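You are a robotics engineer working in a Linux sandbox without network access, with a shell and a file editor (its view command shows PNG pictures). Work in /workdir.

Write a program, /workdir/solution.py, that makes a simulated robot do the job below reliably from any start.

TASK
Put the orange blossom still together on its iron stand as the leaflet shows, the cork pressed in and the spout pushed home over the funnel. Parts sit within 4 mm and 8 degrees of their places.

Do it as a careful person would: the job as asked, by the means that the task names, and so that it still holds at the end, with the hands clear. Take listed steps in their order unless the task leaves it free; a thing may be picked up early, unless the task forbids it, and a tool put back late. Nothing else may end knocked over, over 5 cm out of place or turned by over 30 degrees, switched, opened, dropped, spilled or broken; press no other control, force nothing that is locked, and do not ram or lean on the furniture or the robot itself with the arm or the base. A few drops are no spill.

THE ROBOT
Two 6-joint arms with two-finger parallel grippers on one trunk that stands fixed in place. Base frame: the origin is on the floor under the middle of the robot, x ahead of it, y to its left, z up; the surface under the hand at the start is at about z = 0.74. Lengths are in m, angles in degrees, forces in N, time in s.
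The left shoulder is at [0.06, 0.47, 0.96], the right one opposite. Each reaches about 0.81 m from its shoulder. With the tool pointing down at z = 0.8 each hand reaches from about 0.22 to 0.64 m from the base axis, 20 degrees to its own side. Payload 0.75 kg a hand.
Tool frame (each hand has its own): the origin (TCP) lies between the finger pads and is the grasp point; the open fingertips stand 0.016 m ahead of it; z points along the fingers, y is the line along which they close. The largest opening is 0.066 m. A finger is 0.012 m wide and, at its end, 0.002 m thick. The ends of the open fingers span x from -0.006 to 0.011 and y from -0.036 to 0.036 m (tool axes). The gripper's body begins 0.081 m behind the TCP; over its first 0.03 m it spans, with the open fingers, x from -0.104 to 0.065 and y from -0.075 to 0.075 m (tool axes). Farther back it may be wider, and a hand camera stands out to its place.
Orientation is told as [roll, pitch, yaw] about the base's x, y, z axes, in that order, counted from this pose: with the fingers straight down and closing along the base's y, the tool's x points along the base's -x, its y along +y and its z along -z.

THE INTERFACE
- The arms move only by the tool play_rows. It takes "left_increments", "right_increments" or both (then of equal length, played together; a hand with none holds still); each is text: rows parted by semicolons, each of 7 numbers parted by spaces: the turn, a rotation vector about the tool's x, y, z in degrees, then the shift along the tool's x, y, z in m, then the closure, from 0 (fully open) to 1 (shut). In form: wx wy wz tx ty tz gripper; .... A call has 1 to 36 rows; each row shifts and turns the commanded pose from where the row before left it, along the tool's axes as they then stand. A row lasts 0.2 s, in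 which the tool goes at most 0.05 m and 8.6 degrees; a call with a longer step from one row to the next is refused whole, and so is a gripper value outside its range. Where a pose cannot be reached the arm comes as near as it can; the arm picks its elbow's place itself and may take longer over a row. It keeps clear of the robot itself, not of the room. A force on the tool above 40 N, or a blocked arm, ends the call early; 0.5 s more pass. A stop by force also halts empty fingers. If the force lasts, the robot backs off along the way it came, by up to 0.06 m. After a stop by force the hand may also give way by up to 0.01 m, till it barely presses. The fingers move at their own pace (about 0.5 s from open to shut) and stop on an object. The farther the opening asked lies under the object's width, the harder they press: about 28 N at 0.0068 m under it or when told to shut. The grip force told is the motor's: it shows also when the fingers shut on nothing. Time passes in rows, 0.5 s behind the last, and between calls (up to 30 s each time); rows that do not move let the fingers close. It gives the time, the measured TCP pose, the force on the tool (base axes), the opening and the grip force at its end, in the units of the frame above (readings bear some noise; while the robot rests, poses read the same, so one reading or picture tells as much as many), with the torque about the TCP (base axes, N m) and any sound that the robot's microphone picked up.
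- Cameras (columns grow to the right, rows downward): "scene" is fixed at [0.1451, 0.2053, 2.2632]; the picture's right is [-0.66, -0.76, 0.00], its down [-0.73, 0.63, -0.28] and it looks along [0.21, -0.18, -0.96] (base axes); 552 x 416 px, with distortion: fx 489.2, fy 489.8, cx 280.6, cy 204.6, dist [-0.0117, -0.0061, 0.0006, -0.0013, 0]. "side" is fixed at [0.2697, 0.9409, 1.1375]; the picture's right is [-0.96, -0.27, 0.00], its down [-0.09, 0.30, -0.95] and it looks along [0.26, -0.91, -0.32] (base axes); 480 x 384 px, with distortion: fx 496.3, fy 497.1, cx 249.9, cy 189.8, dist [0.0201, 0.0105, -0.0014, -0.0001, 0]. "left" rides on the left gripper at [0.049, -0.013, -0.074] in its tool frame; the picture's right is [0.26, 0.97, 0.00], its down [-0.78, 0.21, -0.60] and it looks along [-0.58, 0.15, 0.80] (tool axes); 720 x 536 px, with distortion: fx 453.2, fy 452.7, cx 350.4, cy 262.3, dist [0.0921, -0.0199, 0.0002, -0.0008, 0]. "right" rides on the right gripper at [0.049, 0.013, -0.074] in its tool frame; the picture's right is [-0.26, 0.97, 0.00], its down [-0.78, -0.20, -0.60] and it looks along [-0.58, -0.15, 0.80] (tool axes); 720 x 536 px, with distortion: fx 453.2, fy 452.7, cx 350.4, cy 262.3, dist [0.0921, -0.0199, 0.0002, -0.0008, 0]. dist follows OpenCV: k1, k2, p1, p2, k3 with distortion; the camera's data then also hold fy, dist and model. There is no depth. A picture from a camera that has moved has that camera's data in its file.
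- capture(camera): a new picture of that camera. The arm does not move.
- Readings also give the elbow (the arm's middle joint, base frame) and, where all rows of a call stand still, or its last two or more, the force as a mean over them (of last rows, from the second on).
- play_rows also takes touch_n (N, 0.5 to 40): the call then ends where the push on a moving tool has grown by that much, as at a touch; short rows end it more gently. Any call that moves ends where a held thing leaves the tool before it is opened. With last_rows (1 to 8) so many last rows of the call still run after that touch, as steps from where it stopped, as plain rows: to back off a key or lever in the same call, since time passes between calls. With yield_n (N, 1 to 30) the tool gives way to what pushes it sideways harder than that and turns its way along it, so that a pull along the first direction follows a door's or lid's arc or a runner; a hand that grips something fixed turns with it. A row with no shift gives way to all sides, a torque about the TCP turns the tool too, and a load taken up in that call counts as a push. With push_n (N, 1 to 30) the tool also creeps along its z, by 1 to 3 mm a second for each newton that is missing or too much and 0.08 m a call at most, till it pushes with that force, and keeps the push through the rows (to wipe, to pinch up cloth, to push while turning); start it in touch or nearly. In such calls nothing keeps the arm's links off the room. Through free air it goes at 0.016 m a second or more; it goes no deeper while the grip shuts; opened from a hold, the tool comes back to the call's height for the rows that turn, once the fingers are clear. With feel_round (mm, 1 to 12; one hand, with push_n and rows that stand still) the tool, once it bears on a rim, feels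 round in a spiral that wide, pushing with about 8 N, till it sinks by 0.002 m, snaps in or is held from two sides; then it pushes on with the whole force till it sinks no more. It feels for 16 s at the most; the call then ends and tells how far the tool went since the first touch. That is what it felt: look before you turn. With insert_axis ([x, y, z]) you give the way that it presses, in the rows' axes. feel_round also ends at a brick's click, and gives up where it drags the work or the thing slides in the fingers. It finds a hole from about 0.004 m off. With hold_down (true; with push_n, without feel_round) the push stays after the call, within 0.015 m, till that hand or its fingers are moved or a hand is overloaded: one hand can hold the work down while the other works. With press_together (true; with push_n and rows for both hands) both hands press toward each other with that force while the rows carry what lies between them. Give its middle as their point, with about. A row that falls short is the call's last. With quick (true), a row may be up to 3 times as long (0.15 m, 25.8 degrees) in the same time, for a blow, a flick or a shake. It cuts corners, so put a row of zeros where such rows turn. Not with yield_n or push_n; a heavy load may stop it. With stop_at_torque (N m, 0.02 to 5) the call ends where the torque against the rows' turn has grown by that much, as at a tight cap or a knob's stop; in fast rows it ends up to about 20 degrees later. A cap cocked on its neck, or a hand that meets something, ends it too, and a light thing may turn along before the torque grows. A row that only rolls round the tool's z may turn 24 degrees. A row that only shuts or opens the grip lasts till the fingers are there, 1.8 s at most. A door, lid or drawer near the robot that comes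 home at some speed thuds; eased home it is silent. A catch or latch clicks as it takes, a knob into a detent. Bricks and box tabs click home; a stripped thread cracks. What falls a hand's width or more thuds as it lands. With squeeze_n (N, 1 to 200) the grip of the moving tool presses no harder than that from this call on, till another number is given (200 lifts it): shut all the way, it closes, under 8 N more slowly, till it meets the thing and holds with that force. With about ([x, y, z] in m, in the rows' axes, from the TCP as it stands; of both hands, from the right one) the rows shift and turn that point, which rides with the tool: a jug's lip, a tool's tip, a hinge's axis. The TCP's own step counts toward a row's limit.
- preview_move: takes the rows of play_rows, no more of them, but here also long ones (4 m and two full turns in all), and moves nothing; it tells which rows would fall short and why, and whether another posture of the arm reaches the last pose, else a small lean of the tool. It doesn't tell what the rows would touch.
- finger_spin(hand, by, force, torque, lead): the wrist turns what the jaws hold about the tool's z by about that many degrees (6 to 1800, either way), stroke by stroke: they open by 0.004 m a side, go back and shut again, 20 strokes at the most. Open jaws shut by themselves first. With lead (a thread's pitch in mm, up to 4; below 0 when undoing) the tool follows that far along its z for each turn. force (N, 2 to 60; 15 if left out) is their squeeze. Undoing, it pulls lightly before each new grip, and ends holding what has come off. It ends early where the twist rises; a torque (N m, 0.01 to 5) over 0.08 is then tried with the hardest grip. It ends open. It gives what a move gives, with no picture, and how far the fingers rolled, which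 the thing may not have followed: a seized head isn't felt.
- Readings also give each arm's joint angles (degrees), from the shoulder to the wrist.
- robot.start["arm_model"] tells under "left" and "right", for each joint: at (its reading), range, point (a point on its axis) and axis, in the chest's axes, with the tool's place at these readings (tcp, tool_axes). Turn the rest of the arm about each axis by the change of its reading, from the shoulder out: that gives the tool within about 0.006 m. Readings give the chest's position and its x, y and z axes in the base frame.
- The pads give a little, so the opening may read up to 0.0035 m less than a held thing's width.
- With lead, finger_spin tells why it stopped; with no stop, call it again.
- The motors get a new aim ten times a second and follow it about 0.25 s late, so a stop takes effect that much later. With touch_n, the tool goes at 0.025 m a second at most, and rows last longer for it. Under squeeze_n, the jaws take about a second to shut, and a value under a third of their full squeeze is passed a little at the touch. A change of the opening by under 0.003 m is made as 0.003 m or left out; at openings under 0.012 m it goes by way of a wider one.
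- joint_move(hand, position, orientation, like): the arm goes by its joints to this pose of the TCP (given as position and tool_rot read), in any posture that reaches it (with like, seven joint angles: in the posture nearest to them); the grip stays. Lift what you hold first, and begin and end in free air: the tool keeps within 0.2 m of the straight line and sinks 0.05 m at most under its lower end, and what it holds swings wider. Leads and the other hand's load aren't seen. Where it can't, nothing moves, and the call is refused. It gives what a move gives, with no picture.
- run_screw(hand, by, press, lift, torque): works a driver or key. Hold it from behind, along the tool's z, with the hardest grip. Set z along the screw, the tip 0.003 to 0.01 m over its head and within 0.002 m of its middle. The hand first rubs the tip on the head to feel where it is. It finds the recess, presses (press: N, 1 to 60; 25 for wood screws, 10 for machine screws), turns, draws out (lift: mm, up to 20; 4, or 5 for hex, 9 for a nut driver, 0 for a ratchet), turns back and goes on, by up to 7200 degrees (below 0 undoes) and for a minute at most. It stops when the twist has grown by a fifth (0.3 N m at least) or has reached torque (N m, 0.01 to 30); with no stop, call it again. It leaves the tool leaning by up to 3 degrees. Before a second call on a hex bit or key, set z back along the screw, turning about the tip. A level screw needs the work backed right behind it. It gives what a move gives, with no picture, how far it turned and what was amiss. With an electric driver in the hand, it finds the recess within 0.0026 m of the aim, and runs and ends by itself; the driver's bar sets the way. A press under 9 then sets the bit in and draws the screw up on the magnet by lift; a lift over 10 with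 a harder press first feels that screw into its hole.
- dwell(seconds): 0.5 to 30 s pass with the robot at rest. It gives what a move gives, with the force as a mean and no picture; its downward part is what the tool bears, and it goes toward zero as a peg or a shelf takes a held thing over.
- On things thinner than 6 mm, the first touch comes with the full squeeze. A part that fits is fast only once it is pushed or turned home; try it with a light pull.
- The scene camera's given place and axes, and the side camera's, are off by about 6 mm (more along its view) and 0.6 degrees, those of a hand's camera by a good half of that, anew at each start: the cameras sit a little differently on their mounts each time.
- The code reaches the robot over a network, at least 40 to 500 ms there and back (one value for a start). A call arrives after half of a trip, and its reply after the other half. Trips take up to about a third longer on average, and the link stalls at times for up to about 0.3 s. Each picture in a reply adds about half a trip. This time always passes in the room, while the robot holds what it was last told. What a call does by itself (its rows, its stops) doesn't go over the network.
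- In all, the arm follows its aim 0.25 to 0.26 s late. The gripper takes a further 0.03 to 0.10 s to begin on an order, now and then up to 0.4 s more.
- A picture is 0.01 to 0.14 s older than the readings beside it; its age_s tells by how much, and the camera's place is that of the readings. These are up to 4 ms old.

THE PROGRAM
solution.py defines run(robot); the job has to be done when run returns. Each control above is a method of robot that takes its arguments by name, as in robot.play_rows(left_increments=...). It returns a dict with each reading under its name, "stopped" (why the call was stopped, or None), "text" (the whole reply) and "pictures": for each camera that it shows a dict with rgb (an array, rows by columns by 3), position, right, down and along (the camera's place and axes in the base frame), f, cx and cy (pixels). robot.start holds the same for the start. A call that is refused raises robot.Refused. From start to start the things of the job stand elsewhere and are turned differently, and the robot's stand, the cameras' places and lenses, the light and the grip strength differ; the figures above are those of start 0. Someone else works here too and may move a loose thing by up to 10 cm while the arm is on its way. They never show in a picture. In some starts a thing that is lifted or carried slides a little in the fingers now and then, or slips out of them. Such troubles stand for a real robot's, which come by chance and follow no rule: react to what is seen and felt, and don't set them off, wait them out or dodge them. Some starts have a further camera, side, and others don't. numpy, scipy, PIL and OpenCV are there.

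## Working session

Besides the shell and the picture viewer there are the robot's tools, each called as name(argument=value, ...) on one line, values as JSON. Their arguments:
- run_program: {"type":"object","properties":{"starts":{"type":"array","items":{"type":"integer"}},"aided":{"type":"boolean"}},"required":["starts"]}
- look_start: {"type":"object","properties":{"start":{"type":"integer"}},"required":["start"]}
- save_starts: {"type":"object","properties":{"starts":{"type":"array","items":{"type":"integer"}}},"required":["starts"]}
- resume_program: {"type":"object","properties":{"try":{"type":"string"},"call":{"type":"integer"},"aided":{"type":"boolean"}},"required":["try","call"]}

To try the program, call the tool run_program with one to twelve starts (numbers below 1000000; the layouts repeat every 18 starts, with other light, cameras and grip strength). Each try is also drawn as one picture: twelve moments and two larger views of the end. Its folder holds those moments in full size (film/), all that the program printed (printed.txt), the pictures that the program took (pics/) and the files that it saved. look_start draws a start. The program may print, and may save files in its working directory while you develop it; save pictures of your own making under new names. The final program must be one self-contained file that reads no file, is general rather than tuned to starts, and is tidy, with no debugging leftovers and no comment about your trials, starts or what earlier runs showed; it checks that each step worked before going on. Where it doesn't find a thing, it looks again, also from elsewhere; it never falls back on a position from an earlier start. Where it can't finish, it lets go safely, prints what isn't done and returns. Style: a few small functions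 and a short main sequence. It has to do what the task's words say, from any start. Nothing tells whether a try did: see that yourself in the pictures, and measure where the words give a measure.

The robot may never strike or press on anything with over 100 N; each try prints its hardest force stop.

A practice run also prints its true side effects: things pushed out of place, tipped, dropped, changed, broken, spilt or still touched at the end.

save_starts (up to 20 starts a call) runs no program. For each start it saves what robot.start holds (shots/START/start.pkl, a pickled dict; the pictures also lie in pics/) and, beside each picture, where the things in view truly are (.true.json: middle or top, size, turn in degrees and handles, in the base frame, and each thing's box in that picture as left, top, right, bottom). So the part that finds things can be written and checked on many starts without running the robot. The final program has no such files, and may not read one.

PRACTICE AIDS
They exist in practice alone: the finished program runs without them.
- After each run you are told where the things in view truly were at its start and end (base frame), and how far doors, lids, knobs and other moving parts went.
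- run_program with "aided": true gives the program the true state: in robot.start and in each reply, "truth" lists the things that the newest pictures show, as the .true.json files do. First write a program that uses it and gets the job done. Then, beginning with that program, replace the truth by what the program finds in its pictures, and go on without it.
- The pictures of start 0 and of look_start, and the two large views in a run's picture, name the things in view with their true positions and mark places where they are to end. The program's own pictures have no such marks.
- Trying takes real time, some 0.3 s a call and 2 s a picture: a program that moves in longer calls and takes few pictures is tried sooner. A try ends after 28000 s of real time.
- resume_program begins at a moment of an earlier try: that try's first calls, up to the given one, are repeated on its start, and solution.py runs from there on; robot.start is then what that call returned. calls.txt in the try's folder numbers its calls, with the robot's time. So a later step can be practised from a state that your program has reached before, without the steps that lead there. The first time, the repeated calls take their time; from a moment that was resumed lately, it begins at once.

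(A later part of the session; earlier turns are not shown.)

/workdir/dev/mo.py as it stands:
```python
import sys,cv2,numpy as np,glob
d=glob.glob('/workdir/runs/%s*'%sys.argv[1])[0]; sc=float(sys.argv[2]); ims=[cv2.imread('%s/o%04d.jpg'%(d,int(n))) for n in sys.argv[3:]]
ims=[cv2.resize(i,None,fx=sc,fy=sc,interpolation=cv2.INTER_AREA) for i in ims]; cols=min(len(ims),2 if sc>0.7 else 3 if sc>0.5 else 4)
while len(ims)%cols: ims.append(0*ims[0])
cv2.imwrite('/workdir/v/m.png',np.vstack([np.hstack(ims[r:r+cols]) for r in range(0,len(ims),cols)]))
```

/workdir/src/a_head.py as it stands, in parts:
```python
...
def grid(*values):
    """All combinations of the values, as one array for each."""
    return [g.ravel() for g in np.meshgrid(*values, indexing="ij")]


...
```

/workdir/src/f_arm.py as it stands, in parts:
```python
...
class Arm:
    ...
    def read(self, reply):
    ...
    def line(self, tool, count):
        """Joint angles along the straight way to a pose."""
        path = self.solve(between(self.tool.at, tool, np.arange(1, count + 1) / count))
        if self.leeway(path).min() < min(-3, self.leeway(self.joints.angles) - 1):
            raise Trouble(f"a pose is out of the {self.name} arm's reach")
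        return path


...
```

View /workdir/runs/018_start7/film.png

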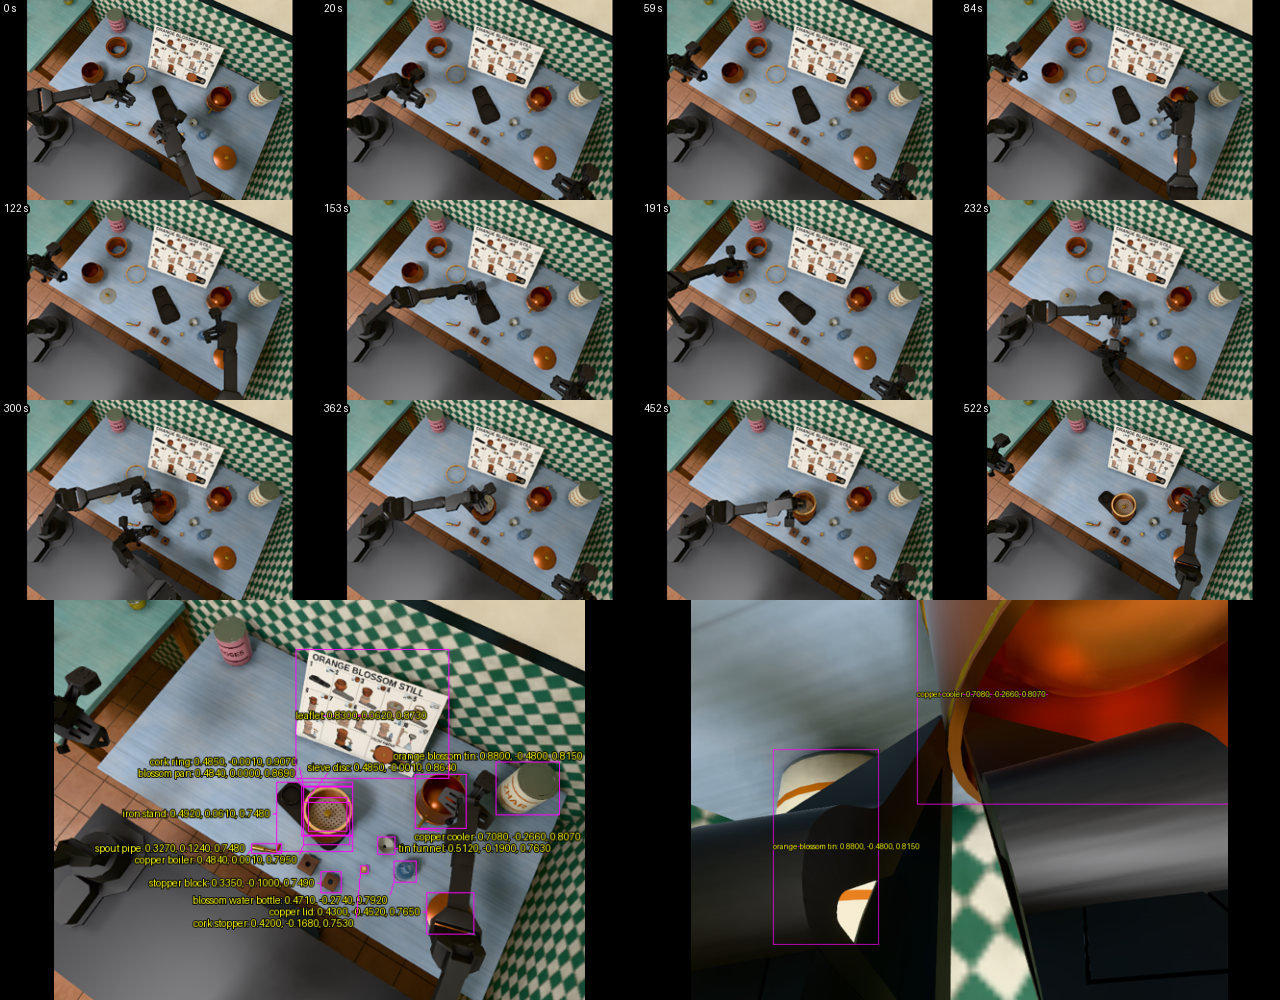

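```bash
cd /workdir && cat > dev/t40.py <<'E'
import sys,pickle,numpy as np
np.set_printoptions(precision=1,suppress=True,linewidth=200,sign=' ')
for run,a,b in ((7,236,250),(8,282,296),(11,354,365),(13,334,345)):
    T=pickle.load(open(f'runs/018_start{run}/tape.pkl','rb'))
    print(run)
    for t in T:
        if t[0]=='play' and a<=t[1]<=b and t[2]=='right': print(t[1],'aim',t[3],'read',t[4],'lag',t[3]-t[4],t[7])
E
python3 dev/t40.py; cat runs/018_start7/printed.txt | tail -5; python3 - <<'E'
import pickle
s=pickle.load(open('/workdir/shots/0/start.pkl','rb'))
print(s['arm_model']['right'])
E
```

```text
7
237 aim [ 16.3  54.4  48.  -16.5  49.7  25.6] read [ 16.4  54.5  47.9 -15.5  50.4  25.1] lag [-0.1 -0.1  0.1 -0.9 -0.7  0.5] [-11.6  -3.6   0. ]
238 aim [ 16.1  55.7  46.6 -16.1  49.7  25.4] read [ 16.2  55.9  46.2 -15.4  50.4  24.9] lag [-0.2 -0.2  0.4 -0.7 -0.7  0.4] [-11.8  -3.5   0.8]
239 aim [ 16.1  55.7  46.6 -16.1  49.7  25.4] read [ 16.2  56.1  45.9 -15.   50.4  24.2] lag [-0.1 -0.4  0.7 -1.2 -0.8  1.1] [-12.3  -3.1  -0.1]
240 aim [ 16.1  51.9  44.1 -15.   54.1  23.4] read [ 16.2  56.2  43.7 -14.7  55.1  22.9] lag [-0.1 -4.3  0.3 -0.3 -0.9  0.6] [ -0.5   0.2 -10.6]
241 aim [ 16.1  50.   44.  -14.6  53.1  23.9] read [ 16.1  56.1  43.7 -14.2  54.   22.9] lag [-0.  -6.1  0.2 -0.4 -0.9  0.9] [18.8  5.9 -9.8]
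246 aim [ 16.1  55.9  44.3 -14.5  54.3  23.1] read [ 16.1  56.1  44.1 -14.6  54.4  22.7] lag [-0.  -0.1  0.2  0.1 -0.2  0.3] [-2.9 -0.9 -3.8]
247 aim [ 16.1  52.1  41.8 -14.7  58.3  22. ] read [ 16.1  56.1  42.9 -14.9  58.2  21.9] lag [-0.  -4.  -1.2  0.2  0.1  0. ] [  2.5   1.  -10.2]
248 aim [ 16.1  50.5  40.2 -13.8  58.8  21.6] read [ 16.1  56.   40.9 -14.2  58.9  21.4] lag [ 0.  -5.5 -0.7  0.4 -0.1  0.2] [ 10.3   2.6 -10.8]
8
283 aim [ -0.7  54.6  51.2  37.   53.  -70.2] read [ -0.8  54.3  52.   38.   52.5 -70.8] lag [ 0.1  0.2 -0.8 -1.   0.5  0.6] [-11.6   0.3   1.3]
284 aim [ -0.4  56.2  49.   36.5  53.4 -69.4] read [ -0.6  55.7  50.3  37.5  52.6 -70. ] lag [ 0.2  0.5 -1.3 -1.   0.8  0.6] [-10.7   0.9   0.6]
285 aim [ -0.4  56.2  49.   36.5  53.4 -69.4] read [ -0.5  56.   49.6  37.2  53.1 -70.1] lag [ 0.1  0.2 -0.6 -0.7  0.2  0.6] [-11.   -1.    0.5]
286 aim [ -0.4  52.1  46.8  34.6  56.9 -66.7] read [ -0.5  56.   46.9  34.8  57.  -67.1] lag [ 0.  -3.9 -0.1 -0.2 -0.1  0.4] [-0.2  0.6 -7.8]
287 aim [ -0.6  49.9  48.9  35.7  55.6 -67.1] read [ -0.7  55.7  48.3  35.6  56.  -67.2] lag [ 0.1 -5.8  0.7  0.1 -0.5  0. ] [24.9 -0.5 -8.8]
292 aim [ -0.6  55.7  47.8  34.5  56.5 -67.1] read [ -0.6  55.7  47.7  34.6  56.6 -67.1] lag [-0.  -0.   0.1 -0.1 -0.2 -0. ] [-5.7  0.  -1.5]
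293 aim [ -0.6  52.   44.3  32.2  60.7 -63.8] read [ -0.6  55.6  46.   32.2  59.7 -64.7] lag [-0.  -3.6 -1.7 -0.1  1.   0.9] [  4.1   0.7 -10.4]
294 aim [ -0.6  50.2  43.9  33.4  60.9 -63.5] read [ -0.6  55.5  45.2  33.   60.3 -64.3] lag [-0.  -5.3 -1.3  0.4  0.6  0.7] [ 11.9  -0.4 -12.4]
11
354 aim [  6.8  38.8  77.2  33.2  47.6 -68.7] read [  6.6  38.1  78.4  34.4  48.  -69.4] lag [ 0.2  0.7 -1.2 -1.3 -0.4  0.7] [-9.2 -1.6  1. ]
355 aim [  7.1  39.8  77.   33.5  46.9 -69.2] read [  7.   39.1  78.2  34.7  47.2 -69.6] lag [ 0.1  0.7 -1.3 -1.2 -0.3  0.4] [-6.5 -1.2  1.1]
356 aim [  7.1  39.8  77.   33.5  46.9 -69.2] read [  7.   39.2  78.2  35.   47.  -69.7] lag [ 0.1  0.7 -1.2 -1.4 -0.1  0.4] [-8.2 -1.6  2.1]
357 aim [  7.1  35.1  75.5  31.7  50.6 -66.1] read [  7.   38.3  76.6  32.9  50.9 -66.3] lag [ 0.1 -3.2 -1.1 -1.2 -0.3  0.1] [ 0.1  0.6 -9. ]
358 aim [  7.1  33.3  76.1  32.2  49.7 -67.1] read [  7.   36.4  76.8  33.2  49.9 -67.1] lag [ 0.1 -3.  -0.7 -1.  -0.2 -0. ] [12.   0.9 -7.8]
360 aim [ 49.5  35.5  43.8  15.6  71.  -34.4] read [ 49.3  35.3  44.1  15.8  71.7 -33.7] lag [ 0.2  0.2 -0.3 -0.3 -0.7 -0.7] [ 1.   1.1 -0.9]
364 aim [ 49.3  36.4  46.3  16.   68.6 -31.9] read [ 49.4  35.9  47.3  16.2  68.6 -31.5] lag [-0.2  0.5 -1.  -0.2  0.  -0.5] [ 1.5  1.1 -2.7]
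13
334 aim [   2.8   47.9   60.6   24.5   84.  -114.1] read [   2.4   47.6   60.1   25.3   84.4 -114.5] lag [ 0.4  0.4  0.5 -0.8 -0.3  0.4] [ 2.2  0.4  2.2]
335 aim [   3.1   48.6   61.4   24.7   82.9 -114.7] read [   2.7   48.2   61.    25.4   83.3 -115. ] lag [ 0.4  0.4  0.3 -0.7 -0.4  0.3] [ 2.  -1.2  2.2]
336 aim [   3.1   48.6   61.4   24.7   82.9 -114.7] read [   2.7   48.2   61.2   25.6   83.  -115. ] lag [ 0.4  0.4  0.2 -0.9 -0.1  0.3] [ 3.3 -2.   6.6]
337 aim [   3.1   44.2   58.8   24.4   86.6 -112.5] read [   2.7   47.4   59.4   24.9   86.5 -112.7] lag [ 0.4 -3.2 -0.6 -0.5  0.   0.1] [-0.1  0.3 -8.9]
338 aim [   3.1   42.8   59.1   24.9   86.5 -113.3] read [   2.8   45.5   59.7   25.1   86.5 -112.7] lag [ 0.3 -2.7 -0.6 -0.2  0.  -0.6] [10.7  1.  -5.6]
340 aim [ 52.4  36.6  42.8   4.1  73.2 -20.3] read [ 52.1  36.9  41.7   4.1  74.2 -19.4] lag [ 0.3 -0.4  1.   0.  -1.  -0.8] [ 0.9  1.2 -2.2]
344 aim [ 51.6  32.4  49.9   5.   67.8 -21.9] read [ 51.6  35.4  49.7   4.8  68.7 -21.1] lag [ 0.  -2.9  0.3  0.2 -0.9 -0.9] [ 8.9 11.  -2.3]
    r=f(*a,**k)
  File "solution.py", line 934, in play
    raise Trouble(f"the arm stopped ({cut_short})")
<run_path>.Trouble: the arm stopped (stopped in row 3 (right hand): the arm was blocked; the commanded pose is now the measured one)

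{'at': [39.95, 4.74, 0.0, 86.34, -0.02, 89.41, 39.97], 'range': [[-175.0, 175.0], [-104.0, 70.0], [0.0, 0.0], [2.0, 178.0], [-175.0, 175.0], [-105.0, 126.0], [-175.0, 175.0]], 'point': [[0.06, -0.47, -0.0481], [0.06, -0.47, 0.0], [0.06, -0.47, 0.0], [0.1245, -0.416, 0.294], [0.2778, -0.2876, 0.2903], [0.3544, -0.2234, 0.2884], [0.3538, -0.224, 0.1836]], 'axis': [[0.0, 0.0, 1.0], [-0.6421, 0.7666, 0.0], [0.0, 0.0, 0.0], [-0.6421, 0.7666, 0.0], [0.7664, 0.642, -0.0189], [-0.6422, 0.7666, -0.0003], [-0.0064, -0.0058, -1.0]], 'slides': [False, False, False, False, False, False, False], 'tcp': [0.3532, -0.2245, 0.0886], 'tool_axes': [[-1.0, 0.0012, 0.0056], [0.0012, 1.0, -0.0058], [-0.0056, -0.0058, -1.0]]}
```

```bash
cd /workdir && cat > dev/t41.py <<'E'
import sys,pickle,glob,numpy as np
np.set_printoptions(precision=1,suppress=True,linewidth=200,sign=' ')
import matplotlib; matplotlib.use('Agg')
import matplotlib.pyplot as plt
def moment(q):
    s=np.radians(q[1]); f=np.radians(q[1]+q[2]); 
    e=0.3*np.sin(s)+0.06*np.cos(s); 
    h=np.cos(np.radians(q[4]))*np.sin(f)+np.sin(np.radians(q[4]))*np.cos(np.radians(q[3]))*np.cos(f)
    w=e+0.3*np.sin(f)
    return 9.81*(0.8*(0.22*np.sin(s)+0.02*np.cos(s))+0.41*(e+0.11*np.sin(f))+0.29*(e+0.25*np.sin(f))+0.115*(w+0.047*h)+0.7*(w+0.11*h)), w+0.2*h
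R=[]
for f in glob.glob('runs/01[5-8]_*/tape.pkl'):
    T=pickle.load(open(f,'rb')); last={}
    for t in T:
        if t[0]!='play': continue
        if t[2] in last:
            d=t[4]-last[t[2]]; m,r=moment(t[4])
            R.append((m,r,d[1],(t[3]-t[4])[1],t[6],t[2],f,t[1]))
        last[t[2]]=t[4]
fig,ax=plt.subplots(1,2,figsize=(14,6))
for held,c in ((None,'0.6'),('cooler','r'),('boiler','b'),('pan','g'),('lid','m'),('bottle','c'),('sieve','y')):
    for a,sel in zip(ax,(lambda r:r[2]<-0.4 or r[3]<-3,lambda r:r[2]>0.4)):
        p=np.array([r[:4] for r in R if r[4]==held and sel(r)])
        if len(p): a.plot(p[:,0],p[:,3],'.',color=c,label=str(held),ms=4 if held is None else 8)
ax[0].legend(); ax[0].grid(); ax[1].grid(); ax[0].set_title('shoulder rising: lag vs own moment'); ax[1].set_title('sinking')
plt.tight_layout(); plt.savefig('v/m.png',dpi=80)
E
python3 dev/t41.py
```

```text
Traceback (most recent call last):
  File "/workdir/dev/t41.py", line 3, in <module>
    import matplotlib; matplotlib.use('Agg')
    ^^^^^^^^^^^^^^^^^
ModuleNotFoundError: No module named 'matplotlib'
```

View /workdir/v/m.png

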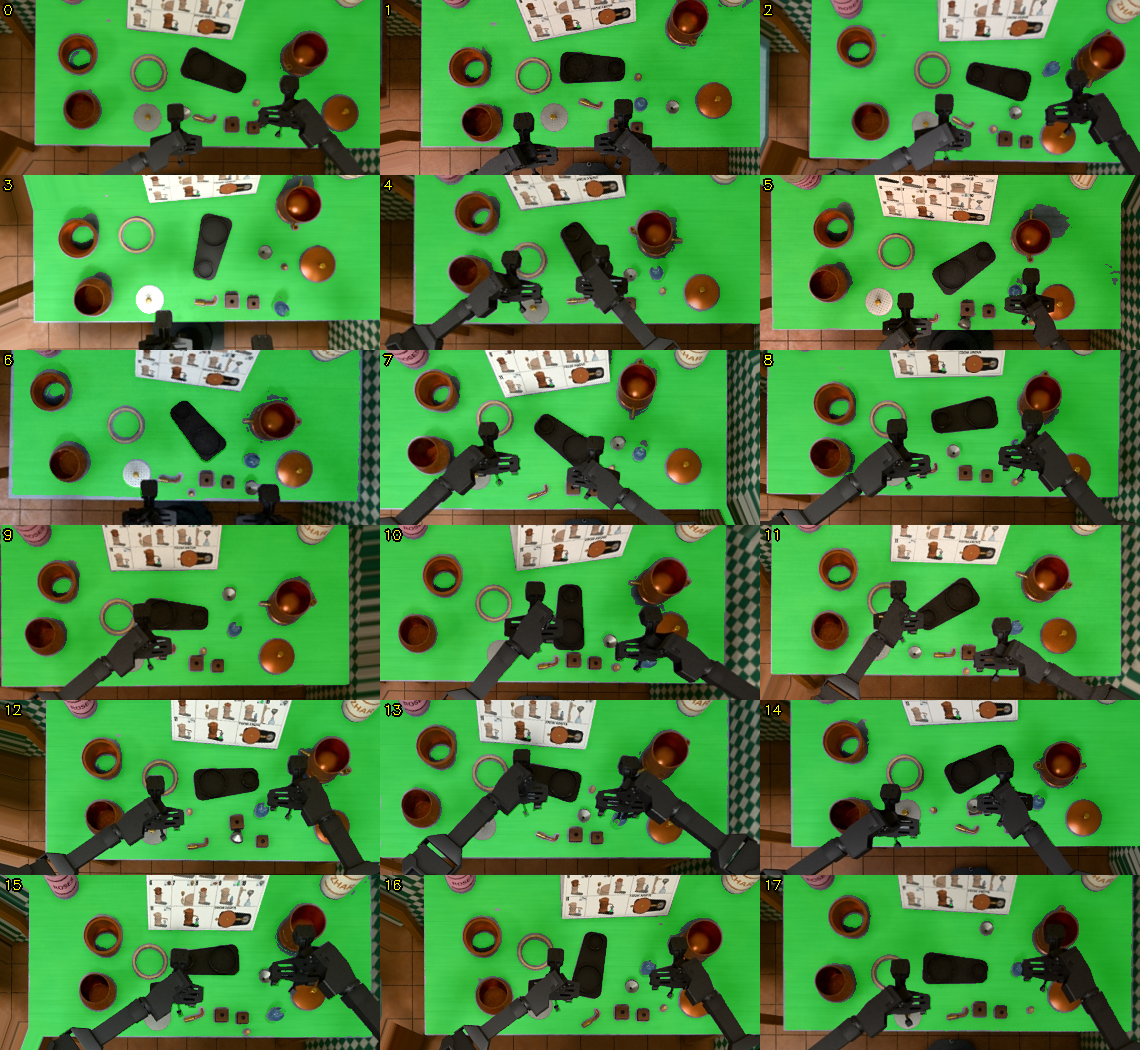

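```bash
cd /workdir && cat > dev/plot.py <<'E'
import cv2,numpy as np
COL=dict(k=(0,0,0),r=(0,0,255),g=(0,160,0),b=(255,0,0),m=(200,0,200),c=(200,200,0),y=(0,190,230),s=(170,170,170),o=(0,120,255))
def panel(series,xr,yr,title='',size=(620,440),nx=None,ny=None):
    W,H=size; im=np.full((H,W,3),255,np.uint8)
    X=lambda x:(40+(np.asarray(x,float)-xr[0])/(xr[1]-xr[0])*(W-50)).astype(int); Y=lambda y:(H-22-(np.asarray(y,float)-yr[0])/(yr[1]-yr[0])*(H-42)).astype(int)
    for x in np.linspace(*xr,nx or 11): cv2.line(im,(int(X(x)),20),(int(X(x)),H-22),(230,)*3); cv2.putText(im,'%g'%round(x,3),(int(X(x))-10,H-6),0,.38,(0,0,0))
    for y in np.linspace(*yr,ny or 11): cv2.line(im,(40,int(Y(y))),(W-10,int(Y(y))),(230,)*3); cv2.putText(im,'%g'%round(y,3),(2,int(Y(y))+4),0,.38,(0,0,0))
    for x,y,c,r in series:
        P=np.c_[X(x),Y(y)]
        if r<=0: cv2.polylines(im,[P.astype(np.int32)],False,COL[c],1,cv2.LINE_AA)
        for p in P: cv2.circle(im,(int(p[0]),int(p[1])),abs(r),COL[c],-1,cv2.LINE_AA)
    cv2.putText(im,title,(42,14),0,.45,(0,0,0)); return im
E
python3 - <<'E'
s=open('/workdir/dev/t41.py').read()
s=s.replace("import matplotlib; matplotlib.use('Agg')\nimport matplotlib.pyplot as plt","sys.path.insert(0,'dev'); from plot import *")
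s=s[:s.index('fig,ax')]+'''
ims=[]
for title,sel in (('rising: lag vs own moment (r cooler, b boiler, g pan, m lid)',lambda r:r[2]<-0.4 or r[3]<-3),('sinking',lambda r:r[2]>0.4)):
    S=[]
    for held,c in ((None,'s'),('cooler','r'),('boiler','b'),('pan','g'),('lid','m'),('bottle','c'),('sieve','y')):
        p=np.array([r[:4] for r in R if r[4]==held and sel(r)])
        if len(p): S.append((p[:,0],p[:,3],c,1 if held is None else 2))
    ims.append(panel(S,(1,11),(-7,3),title))
cv2.imwrite('v/m.png',np.hstack(ims))
'''
open('/workdir/dev/t41.py','w').write(s)
E
python3 dev/t41.py
```

```text
(no output)
```

View /workdir/v/m.png

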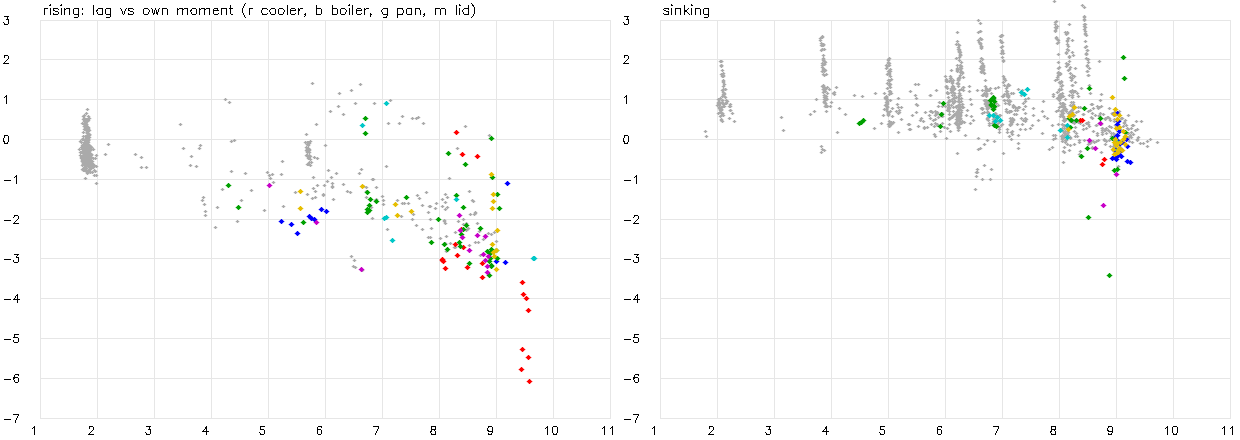

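```bash
cd /workdir && grep -n -A62 -m1 "LEG boiler" runs/018_start15/log.txt | sed -E 's/sag \[[^]]*\] //' | cut -c1-250 | tail -50
```

```text
88- 79  180   go r 21 at [ 469 -129  836] miss [-3.1  0.5 -6.2] 1.1d F [-5.3 -2.9  1.3] gap 66.1
89- 80  180 look r boile 0.18 stand 0.58 sieve 0.78 f 0.74 f 0.84 | err [ 14.7  12.3  24.7] tilt 0.9/14.0 rel [  8.1  10.8  24.4] off [-4.4  5.3 41.3] pad [ 1.1  0.1 -1.8  1.7  0.4 -3.2]
90- 81  180 look l boile 0.18 coole 0.81 | err [ 14.8  11.5  24.6] tilt 1.2/14.0 rel [  8.2  10.   24.4] off [-4.3  4.4 41.3] pad [ 1.1  0.1 -1.8  1.7  0.4 -3.2]
91- 82  180 look r boile 0.53 stand 0.77 sieve 0.78 f 0.79 f 0.84 | err [ 6.1  0.2 -0.3] tilt 14.5/14.0 rel [-0.4 -1.2 -0.4] off [-12.8  -6.7  15.6] pad [ 2.5 -0.1 11.8 15.2 -1.7 -8. ]
92- 83  180 look l boile 0.68 coole 0.81 | err [ 6.  -0.2  0.3] tilt 14.1/14.0 rel [-0.4 -1.5  0.1] off [-12.9  -7.   16.2] pad [ 0.1 -1.2 12.3 14.5 -1.2 -8.6]
93- 83  180 offset 17.7 26.9 turned 14.2
94- 84  185 STOP stopped in row 7 (left hand): the held thing left the tool; the commanded pose is now the measured one
95- 84  185 Trying again: the arm stopped (stopped in row 7 (left hand): the held thing left the tool; the commanded pose is now the measured one).
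96- 84  185 ===== recover
97- 86  188 grip l gap 10.9 force 0.0
98- 87  190   go l 10 at [437  -9 946] miss [ 3.   1.3  0.2] 0.9d F [ 6.1 -9.  -0.4] gap 10.9
99- 87  190 ===== inspect
100- 88  197   go r 22 at [ 316 -472 1107] miss [-4.  -2.   6.9] 1.5d F [ 4.5  0.3  3.1] gap 66.1
101- 89  201   go l 9 at [  429    67  1029] miss [ 1.   0.8  3.5] 0.5d F [ 2.8 -3.  -2.6] gap 66.1
102- 90  201 look l stand 0.38 sieve 0.89 funne 0.58 LOST stand,boiler
103- 91  209   go l 15 at [  426   391  1092] miss [-1.2  3.6 -0.5] 0.9d F [ 6.9 -1.   2.4] gap 66.1
104- 92  209 look l ring 0.88 LOST stand,boiler
105- 93  215   go l 12 at [  285   223  1096] miss [-3.   0.6  3.3] 0.9d F [ 4.1 -3.4  2.5] gap 66.1
106- 94  215 look l pan 0.82 ring 0.89 sieve 0.88 +stand LOST boiler
107- 95  219   go l 12 at [  301    76  1088] miss [-0.3 -3.1 -3.8] 0.8d F [-5.2  7.2 -5.6] gap 66.1
108- 96  219 look l stand 0.53 coole 0.81 spout 0.88 sieve 0.87 funne 0.88 funne 0.72 cork 0.85 LOST boiler
109- 97  224   go l 19 at [  317   474  1098] miss [-3.2  3.4 -2. ] 1.3d F [ 4.4 -0.1  2.8] gap 66.1
110- 98  226   go r 4 at [ 295 -477 1082] miss [ 1.7 -0.4 -3.4] 1.2d F [-4.5  1.  -4. ] gap 66.1
111- 99  226 look r lid 0.73 coole 0.74 funne 0.72 bottl 0.61 LOST boiler
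112-100  231   go r 11 at [ 348 -346 1085] miss [-2.   1.5  1.6] 0.8d F [-5.6 -2.9 -3.1] gap 66.1
113-101  231 look r stand 0.40 lid 0.82 funne 0.86 coole 0.64 cork  0.86 bottl 0.65 pan 0.73 funne 0.79 spout 0.82 ring 0.82 cork 0.83 sieve 0.84 LOST stand,boiler
114-102  235   go r 11 at [ 325  -98 1082] miss [-1.9  2.9 -3.1] 0.9d F [-6.5 -7.4 -5.1] gap 66.1
115-103  235 look r pan 0.80 funne 0.86 spout 0.88 ring 0.88 sieve 0.82 cork  0.89 funne 0.59 LOST stand,boiler
116-104  241   go r 18 at [ 317 -472 1103] miss [-2.9 -2.1  3.5] 1.1d F [ 3.7  0.4  3.9] gap 66.1
117-105  245   go l 18 at [  491   465  1085] miss [ 3.6 -7.  -7.5] 1.0d F [-7.7 -0.3 -3.1] gap 66.1
118-106  245 look l pan 0.76 ring 0.86 LOST stand,boiler
119-107  249   go l 10 at [  480   249  1097] miss [-3.6 -2.9  5.4] 0.8d F [-8.7  4.4 -5.6] gap 66.1
120-108  249 look l pan 0.76 ring 0.84 LOST stand,boiler
121-109  252   go l 9 at [  517   118  1085] miss [-0.1 -0.9 -2.1] 0.6d F [-8.9  4.8 -3.2] gap 66.1
122-110  252 look l pan 0.73 sieve 0.88 LOST stand,boiler
123-111  258   go l 21 at [  317   473  1098] miss [-3.3  2.9 -1.3] 1.2d F [ 5.  -0.6  3.1] gap 66.1
124-112  261   go r 15 at [ 496 -473 1077] miss [ 3.2  3.7 -8.3] 1.1d F [-8.7  1.3 -4.6] gap 66.1
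125-113  261 look r coole 0.73 lid 0.89 LOST stand,boiler
126-114  265   go r 11 at [ 489 -254 1087] miss [-1.9  1.8  2.1] 0.3d F [-6.1 -3.6 -2.2] gap 66.1
127-115  265 look r coole 0.71 lid 0.86 funne 0.80 LOST stand,boiler
128-116  268   go r 11 at [ 488  -65 1079] miss [ 0.4  1.7 -1.3] 0.5d F [-7.1 -6.4 -2.8] gap 66.1
129-117  268 look r coole 0.77 funne 0.61 spout 0.78 LOST stand,boiler
130-118  273   go r 21 at [ 316 -471 1104] miss [-3.7 -1.4  4.4] 1.1d F [ 6.   0.5  2.4] gap 66.1
131-119  276   go l 12 at [ 436  458  973] miss [ 1.6 -6.6 -6.1] 1.7d F [-4.7  0.   0.2] gap 66.1
132-120  276 look l ring 0.88 LOST stand,boiler
133-121  281   go l 10 at [ 450  304  983] miss [ 1.  -0.7  3.2] 0.6d F [-5.6  1.7 -1.9] gap 66.1
134-122  281 look l pan 0.72 ring 0.87 sieve 0.80 +stand LOST boiler
135-123  285   go l 12 at [ 436   64  979] miss [-1.3 -1.5  0.6] 0.6d F [-7.   6.3 -2.2] gap 66.1
136-124  285 look l stand 0.36 sieve 0.89 LOST stand,boiler
137-125  291   go l 21 at [  317   474  1098] miss [-3.5  3.6 -1.7] 1.1d F [ 4.6 -0.4  1.7] gap 66.1
```

```bash
cd /workdir && sed -n 74,89p runs/018_start15/log.txt | sed -E 's/sag \[[^]]*\] //' | cut -c1-250; grep -c "Trying" runs/018_start15/log.txt; grep -E "Trying|LEG" runs/018_start15/log.txt | cut -c1-130 | head -20; python3 dev/mo.py 018_start15 0.6 72 74 78 80 82 83
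```

```text
 68  154 look l pan 0.81 ring 0.86 stand 0.82 sieve 0.85 +boiler | err [ 8.1  2.1 -0.2] tilt 0.1/0.0
 68  154 LEG boiler left ease 0.95 to stand tilt 20 az 44 -> tilt 20 az -58
 68  154 ===== take
 69  160   go l 17 at [ 461  316  888] miss [ 0.9 -7.2 -2.3] 0.7d F [-4.6  2.7  0.6] gap 30.8
 70  160 look l pan 0.73 ring 0.87 boile 0.77 | err [ 8.3  1.9 -0.2] tilt 0.1/0.0
 71  161   go l 3 at [ 465  329  863] miss [-1.1 -0.5 -0.8] 0.3d F [ 1.4 -1.6  3.3] gap 30.8
 72  161 look l boile 0.75 ring 0.87 pan 0.76 | err [ 8.5  1.9 -0.2] tilt 0.1/0.0
 73  163   go l 3 at [ 469  334  850] miss [-0.6  0.9 -0.8] 0.3d F [ 0.7 -0.4  2.3] gap 30.8
 74  164   go l 2 at [ 471  335  843] miss [-1.1  0.1 -0.8] 0.4d F [-1.3  0.1  2.4] gap 30.8
 75  165 grip l gap 2.1 force 32.8
 76  167   go l 6 at [ 472  336  869] miss [ 0.7  0.1 -3. ] 0.4d F [-0.4  0.  -7.8] gap 2.1
 77  167 look l pan 0.69 boile 0.70 | err [ 8.9  1.7 -1.4] tilt 2.9/3.0 pad [ 1.1  0.1 -1.9  1.7  0.4 -3.2]
 77  167 ===== seat.run
 78  175   go l 30 at [457 -15 888] miss [-1.6  2.  -1.8] 0.9d F [ 0.8 -2.1 -0.6] gap 2.1
 79  180   go r 21 at [ 469 -129  836] miss [-3.1  0.5 -6.2] 1.1d F [-5.3 -2.9  1.3] gap 66.1
 80  180 look r boile 0.18 stand 0.58 sieve 0.78 f 0.74 f 0.84 | err [ 14.7  12.3  24.7] tilt 0.9/14.0 rel [  8.1  10.8  24.4] off [-4.4  5.3 41.3] pad [ 1.1  0.1 -1.8  1.7  0.4 -3.2]
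10
 21   67 LEG ring left ease 1.00 to [ 553.7  516.1] tilt 20 az 0 -> tilt 20 az -60
 41   99 LEG pull right [569.3 -59.5] 93 [ 504.2   65.5] 89
 68  154 LEG boiler left ease 0.95 to stand tilt 20 az 44 -> tilt 20 az -58
 84  185 Trying again: the arm stopped (stopped in row 7 (left hand): the held thing left the tool; the commanded pose is now the 
275  663 Trying again: the boiler can't be found.
467 1142 Trying again: the boiler can't be found.
659 1629 Trying again: the boiler can't be found.
851 2112 Trying again: the boiler can't be found.
1043 2589 Trying again: the boiler can't be found.
1235 3061 Trying again: the boiler can't be found.
1427 3531 Trying again: the boiler can't be found.
1619 4006 Trying again: the boiler can't be found.
1811 4471 Trying again: the boiler can't be found.[ WARN:0@0.010] global loadsave.cpp:275 findDecoder imread_('/workdir/runs/018_start15/o0074.jpg'): can't open/read file: check file path/integrity
[ WARN:0@0.010] global loadsave.cpp:275 findDecoder imread_('/workdir/runs/018_start15/o0078.jpg'): can't open/read file: check file path/integrity
Traceback (most recent call last):
  File "/workdir/dev/mo.py", line 3, in <module>
    ims=[cv2.resize(i,None,fx=sc,fy=sc,interpolation=cv2.INTER_AREA) for i in ims]; cols=min(len(ims),2 if sc>0.7 else 3 if sc>0.5 else 4)
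         ~~~~~~~~~~^^^^^^^^^^^^^^^^^^^^^^^^^^^^^^^^^^^^^^^^^^^^^^^^^
cv2.error: OpenCV(4.12.0) /io/opencv/modules/imgproc/src/resize.cpp:4208: error: (-215:Assertion failed) !ssize.empty() in function 'resize'
```

View /workdir/v/m.png

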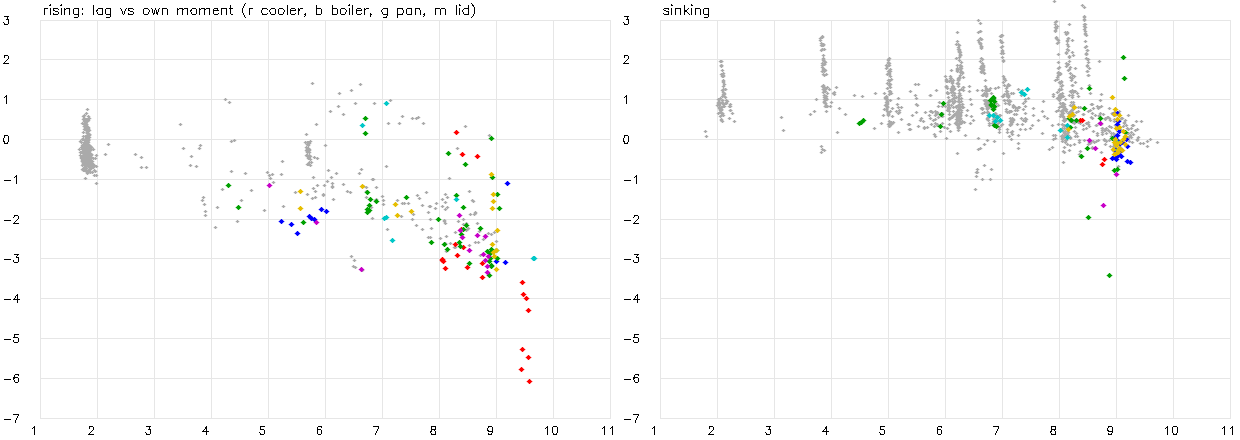

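```bash
cd /workdir && python3 dev/mo.py 018_start15 0.6 77 80 82 83 90 96
```

```text
(no output)
```

View /workdir/v/m.png

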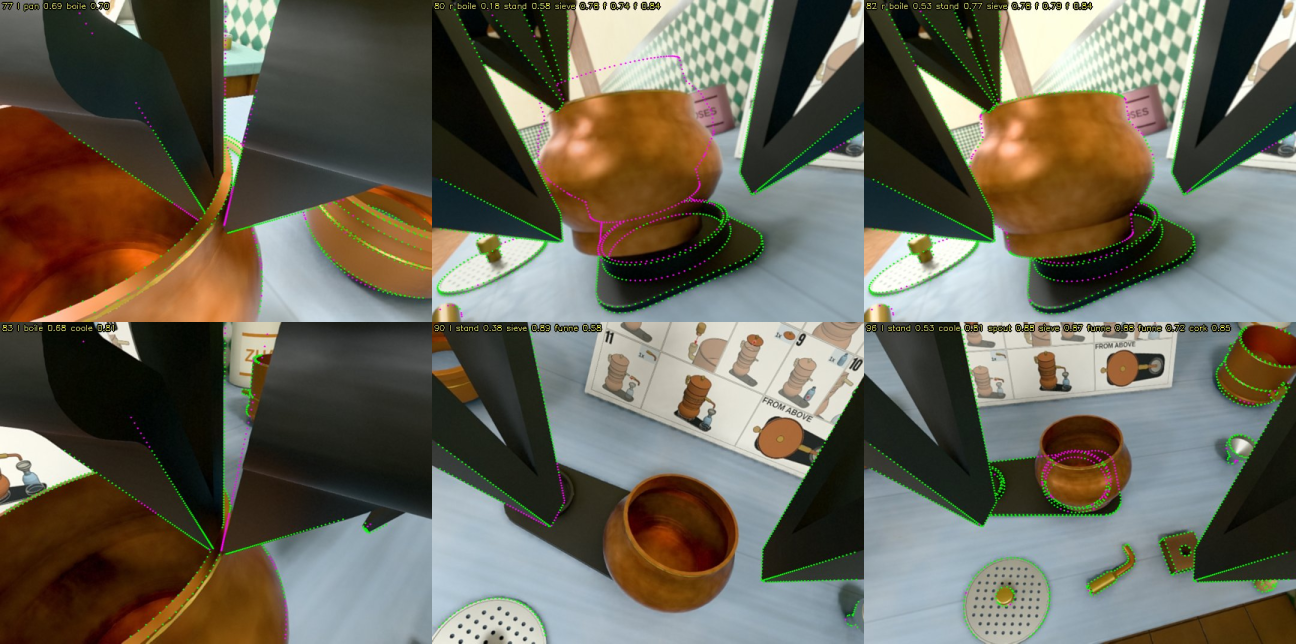

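```bash
cd /workdir && cat src/h_find.py
```

```text
# ---------------------------------------------------------------- finding things on the table

CELL = 0.004
CELLS = np.stack(np.meshgrid(np.arange(0.2, 0.9, CELL), np.arange(-0.76, 0.76, CELL), TABLE, indexing="ij"), -1)[:, :, 0]
SURE = 0.58   # the least agreement of edges on which a thing counts as found


class Search:
    """Looks in one view for parts whose place isn't known: first by their colour, then by their edges."""

    def __init__(self, view, scenery):
        self.view, self.scenery = view, scenery
        width, height = np.array(view.size) // 4
        rows, columns = grid(range(height), range(width))
        hidden = np.isfinite(view.cast(scenery, 4.0 * np.c_[columns, rows] + 1.5)[0]).reshape(height, width)
        self.bare = 1 - cv2.resize(cv2.dilate(np.float32(hidden), None), view.size)
        tone, bare = self.from_above(0)
        bluish = tone[(bare > 0.5) & (tone[..., 0] < 0) & (tone[..., 1] < -0.01)]
        self.table = np.median(bluish, 0) if len(bluish) else np.zeros(3)

    def from_above(self, height):
        """The tones on a level plane, and where it shows."""
        pixels = self.view.project(CELLS + height * UP)
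        return sample(self.view.tones(1), pixels), sample(self.bare, pixels) * self.view.inside(pixels, 0)

    def likeness(self, tone, stuff):
        weights = np.array([1.3, 1, 0.4])
        off = np.linalg.norm((tone - self.table - FILLS[stuff]) * weights, axis=-1)
        width = 0.3 * np.linalg.norm(FILLS[stuff] * weights, axis=-1) + 0.04 + 0.04 * (stuff == BACKGROUND)
        return np.exp(-0.5 * (off / width) ** 2)

    def clues(self, shape, rest):
        """Where a patch of the shape's colour and size lies on the table: the best few places for its middle."""
        middle = apply(rest, shape.middle)
        radii = np.linalg.norm((apply(rest, shape.skin) - middle)[:, :2], axis=1) / CELL
        outer = np.percentile(radii, 90)
        line = np.arange(-int(1.2 * outer + 5), int(1.2 * outer + 5) + 1)
        r = np.hypot(*np.meshgrid(line, line))
        inside, border = (r > radii.min() - 0.5) & (r < outer), (r > 1.2 * outer + 1) & (r < line[-1])
        tone, bare = self.from_above(middle[2])
        stuff = (shape.prisms or shape.lathes)[0].stuff
        filled = cv2.filter2D(self.likeness(tone, stuff) * bare, -1, inside / inside.sum())
        clear = cv2.filter2D(self.likeness(tone, BACKGROUND) * bare + 0.6 * (1 - bare), -1, border / border.sum())
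        score = np.float32(filled * clear)
        peaks = np.flatnonzero((score > 0.08) & (score >= cv2.dilate(score, np.ones((len(line) // 2,) * 2, np.uint8))))
        return CELLS.reshape(-1, 3)[peaks[np.argsort(-score.ravel()[peaks])[:3]]] + middle[2] * UP

    def lay(self, part, lying, pixel):
        """Puts the part on the table, lying so, with its middle at that pixel."""
        middle, eye, ray = apply(lying, part.shape.middle), self.view.eye, self.view.rays(pixel[None])[0]
        unsure = spread((30, 30, 0.3), (0.2, 0.2, 20)) if part.shape.radius > 0.058 else spread((30, 30, 1.5), (2, 2, 20))
        part.put(None, shifted(lying, eye + ray * (TABLE + middle[2] - eye[2]) / ray[2] - middle), unsure)

    def guesses(self, part, rest, place):
        """The best few ways to lay the part near a place: (score, lying, pixel)."""
        steps = 1 if part.name not in OBLONG and abs(rest[2, 2]) > 0.99 else 24
        pixel, found = self.view.project(place), []
        reach = (0.3 * part.shape.radius + 0.006) * self.view.K[0, 0] / norm(place - self.view.eye)
        for lying in turn(2, np.arange(steps) * 360 / steps) @ rest:
            self.lay(part, lying, pixel)
            edges = Edges(self.view, part, self.scenery, 4 + 60 * part.shape.radius)
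            if edges.share > 0.25:
                found += [(score, lying, pixel + shift) for score, shift in edges.shifts(reach, 1 if steps > 1 else 2)]
        return sorted((guess for guess in found if guess[0] > 0.3), key=lambda guess: -guess[0])[:3]

    def swivel(self, part):
        """Turns a round part about its axis to where its fittings show."""
        def support(local):
            part.local = local
            edges = Edges(self.view, part, self.scenery, 3)
            return edges.weights @ (edges.pulls(*edges.search(4), 1.8)[1] - 0.5)
        part.local = max(part.local @ turn(2, np.arange(0, 360, 5)), key=support)
        part.loosen(spread(0, (0, 0, 5)))
        return refine(self.view, part, self.scenery, 4.5)

    def covering(self, part):
        """How much of the part shows, how well that has its colour, and how well its surroundings have the table's."""
        corners = self.view.project(part.skin())
        low, high = corners.min(0), corners.max(0)
        step = max((high - low).max() / 40, 1)
        pixels = np.stack(np.meshgrid(*(np.arange(a - 6 * step, b + 6 * step, step) for a, b in zip(low, high))), -1)
        far, stuff = (x.reshape(pixels.shape[:2]) for x in self.view.cast([part], pixels.reshape(-1, 2)))
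        hidden = self.view.cast(self.scenery, pixels.reshape(-1, 2))[0].reshape(far.shape)
        shown = self.view.inside(pixels) & (np.isinf(hidden) | (far < hidden))
        within = np.isfinite(far)
        around = cv2.dilate(np.uint8(within), None, iterations=5) > cv2.dilate(np.uint8(within), None)
        alike = self.likeness(sample(self.view.tones(1), pixels), stuff)
        return (shown[within].mean(), *((alike * (zone & shown)).sum() / ((zone & shown).sum() + 1) for zone in (within, around)))

    def fit(self, part, lying, pixel):
        """Fits the part from this start; gives how sure it is that the part lies there."""
        self.lay(part, lying, pixel)
        score = refine(self.view, part, self.scenery, 7)
        if score < FAIR:
            return 0
        shown, coloured, bare = self.covering(part)
        enough = 0.55 if part.shape.radius > 0.058 else 0.85
        return score * min(1, shown / enough) ** 2 * min(1, coloured / 0.45) * min(1, bare / 0.6)

    def find(self, parts):
        """Places those of the parts that show, the surest and largest first."""
        doubt, tried = self.view.lens.doubt, []
        before = doubt.save()
        for part in parts:
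            for rare, rest in enumerate(part.kind.rests):
                for _, lying, pixel in (guess for place in self.clues(part.shape, rest) for guess in self.guesses(part, rest, place)):
                    score = self.fit(part, lying, pixel) - 0.08 * rare
                    lying = turn(2, np.degrees(change(lying, part.at)[5])) @ lying
                    tried.append((score, part, lying, self.view.project(part.middle())))
                    doubt.restore(before)
        for score, part, lying, pixel in sorted(tried, key=lambda trial: -trial[0] - trial[1].shape.radius):
            if part.lost and score > SURE:
                before = doubt.save()
                part.lost = self.fit(part, lying, pixel) < SURE or any(overlap(part, other) for other in self.scenery)
                if part.lost:
                    doubt.restore(before)
                    continue
                if part.name == "cooler":
                    self.swivel(part)
                self.scenery.append(part)


def free_top(picture, covered):
    """The least and greatest x and y of the table top before the leaflet, on which the covered points lie."""
    view = View(picture, Thing(Doubt(), local=pose(picture["position"], np.c_[picture["right"], picture["down"], picture["along"]])))
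    tone, low, high = sample(view.tones(1), view.project(CELLS)), covered.min(0), covered.max(0)
    amid = ((CELLS > low) & (CELLS < high))[..., :2].all(-1)
    table = np.median(tone[amid & (tone[..., 1] < np.median(tone[amid][:, 1]))], 0)
    bare = np.linalg.norm((tone - table) * (1, 1, 0.1), axis=-1) < 0.05
    paper = np.uint8(~bare & (tone[..., 2] < table[2] + 0.03) & (CELLS[..., 0] > 0.6) & (abs(CELLS[..., 1]) < 0.4))
    _, labels, stats, _ = cv2.connectedComponentsWithStats(cv2.morphologyEx(paper, cv2.MORPH_CLOSE, np.ones((3, 3))))
    far = CELLS[labels == 1 + stats[1:, 4].argmax()][:, 0].min() if stats[1:, 4].max(initial=0) > 300 else 0.68
    x, y = CELLS[:, 0, 0][bare.mean(1) > 0.25], CELLS[0, :, 1][bare.mean(0) > 0.25]
    edges = np.clip([(x.min() + 0.025, y.min() + 0.025), (far, y.max() - 0.025)], low[:2] - 0.15, high[:2] + 0.15)
    return np.minimum(edges[0], low[:2]), np.array([far - 0.02, max(edges[1, 1], high[1])])


def overlap(part, other):
    """Whether two parts take up much the same room."""
    if not isinstance(other, Part) or norm(part.middle() - other.middle()) > part.shape.radius + other.shape.radius:
        return False
    small, large = sorted((part, other), key=lambda p: p.shape.radius)
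    sides = ConvexHull(large.skin()).equations
    return ((small.skin() @ sides[:, :3].T + sides[:, 3]).max(1) < 0.002).mean() > 0.45
```

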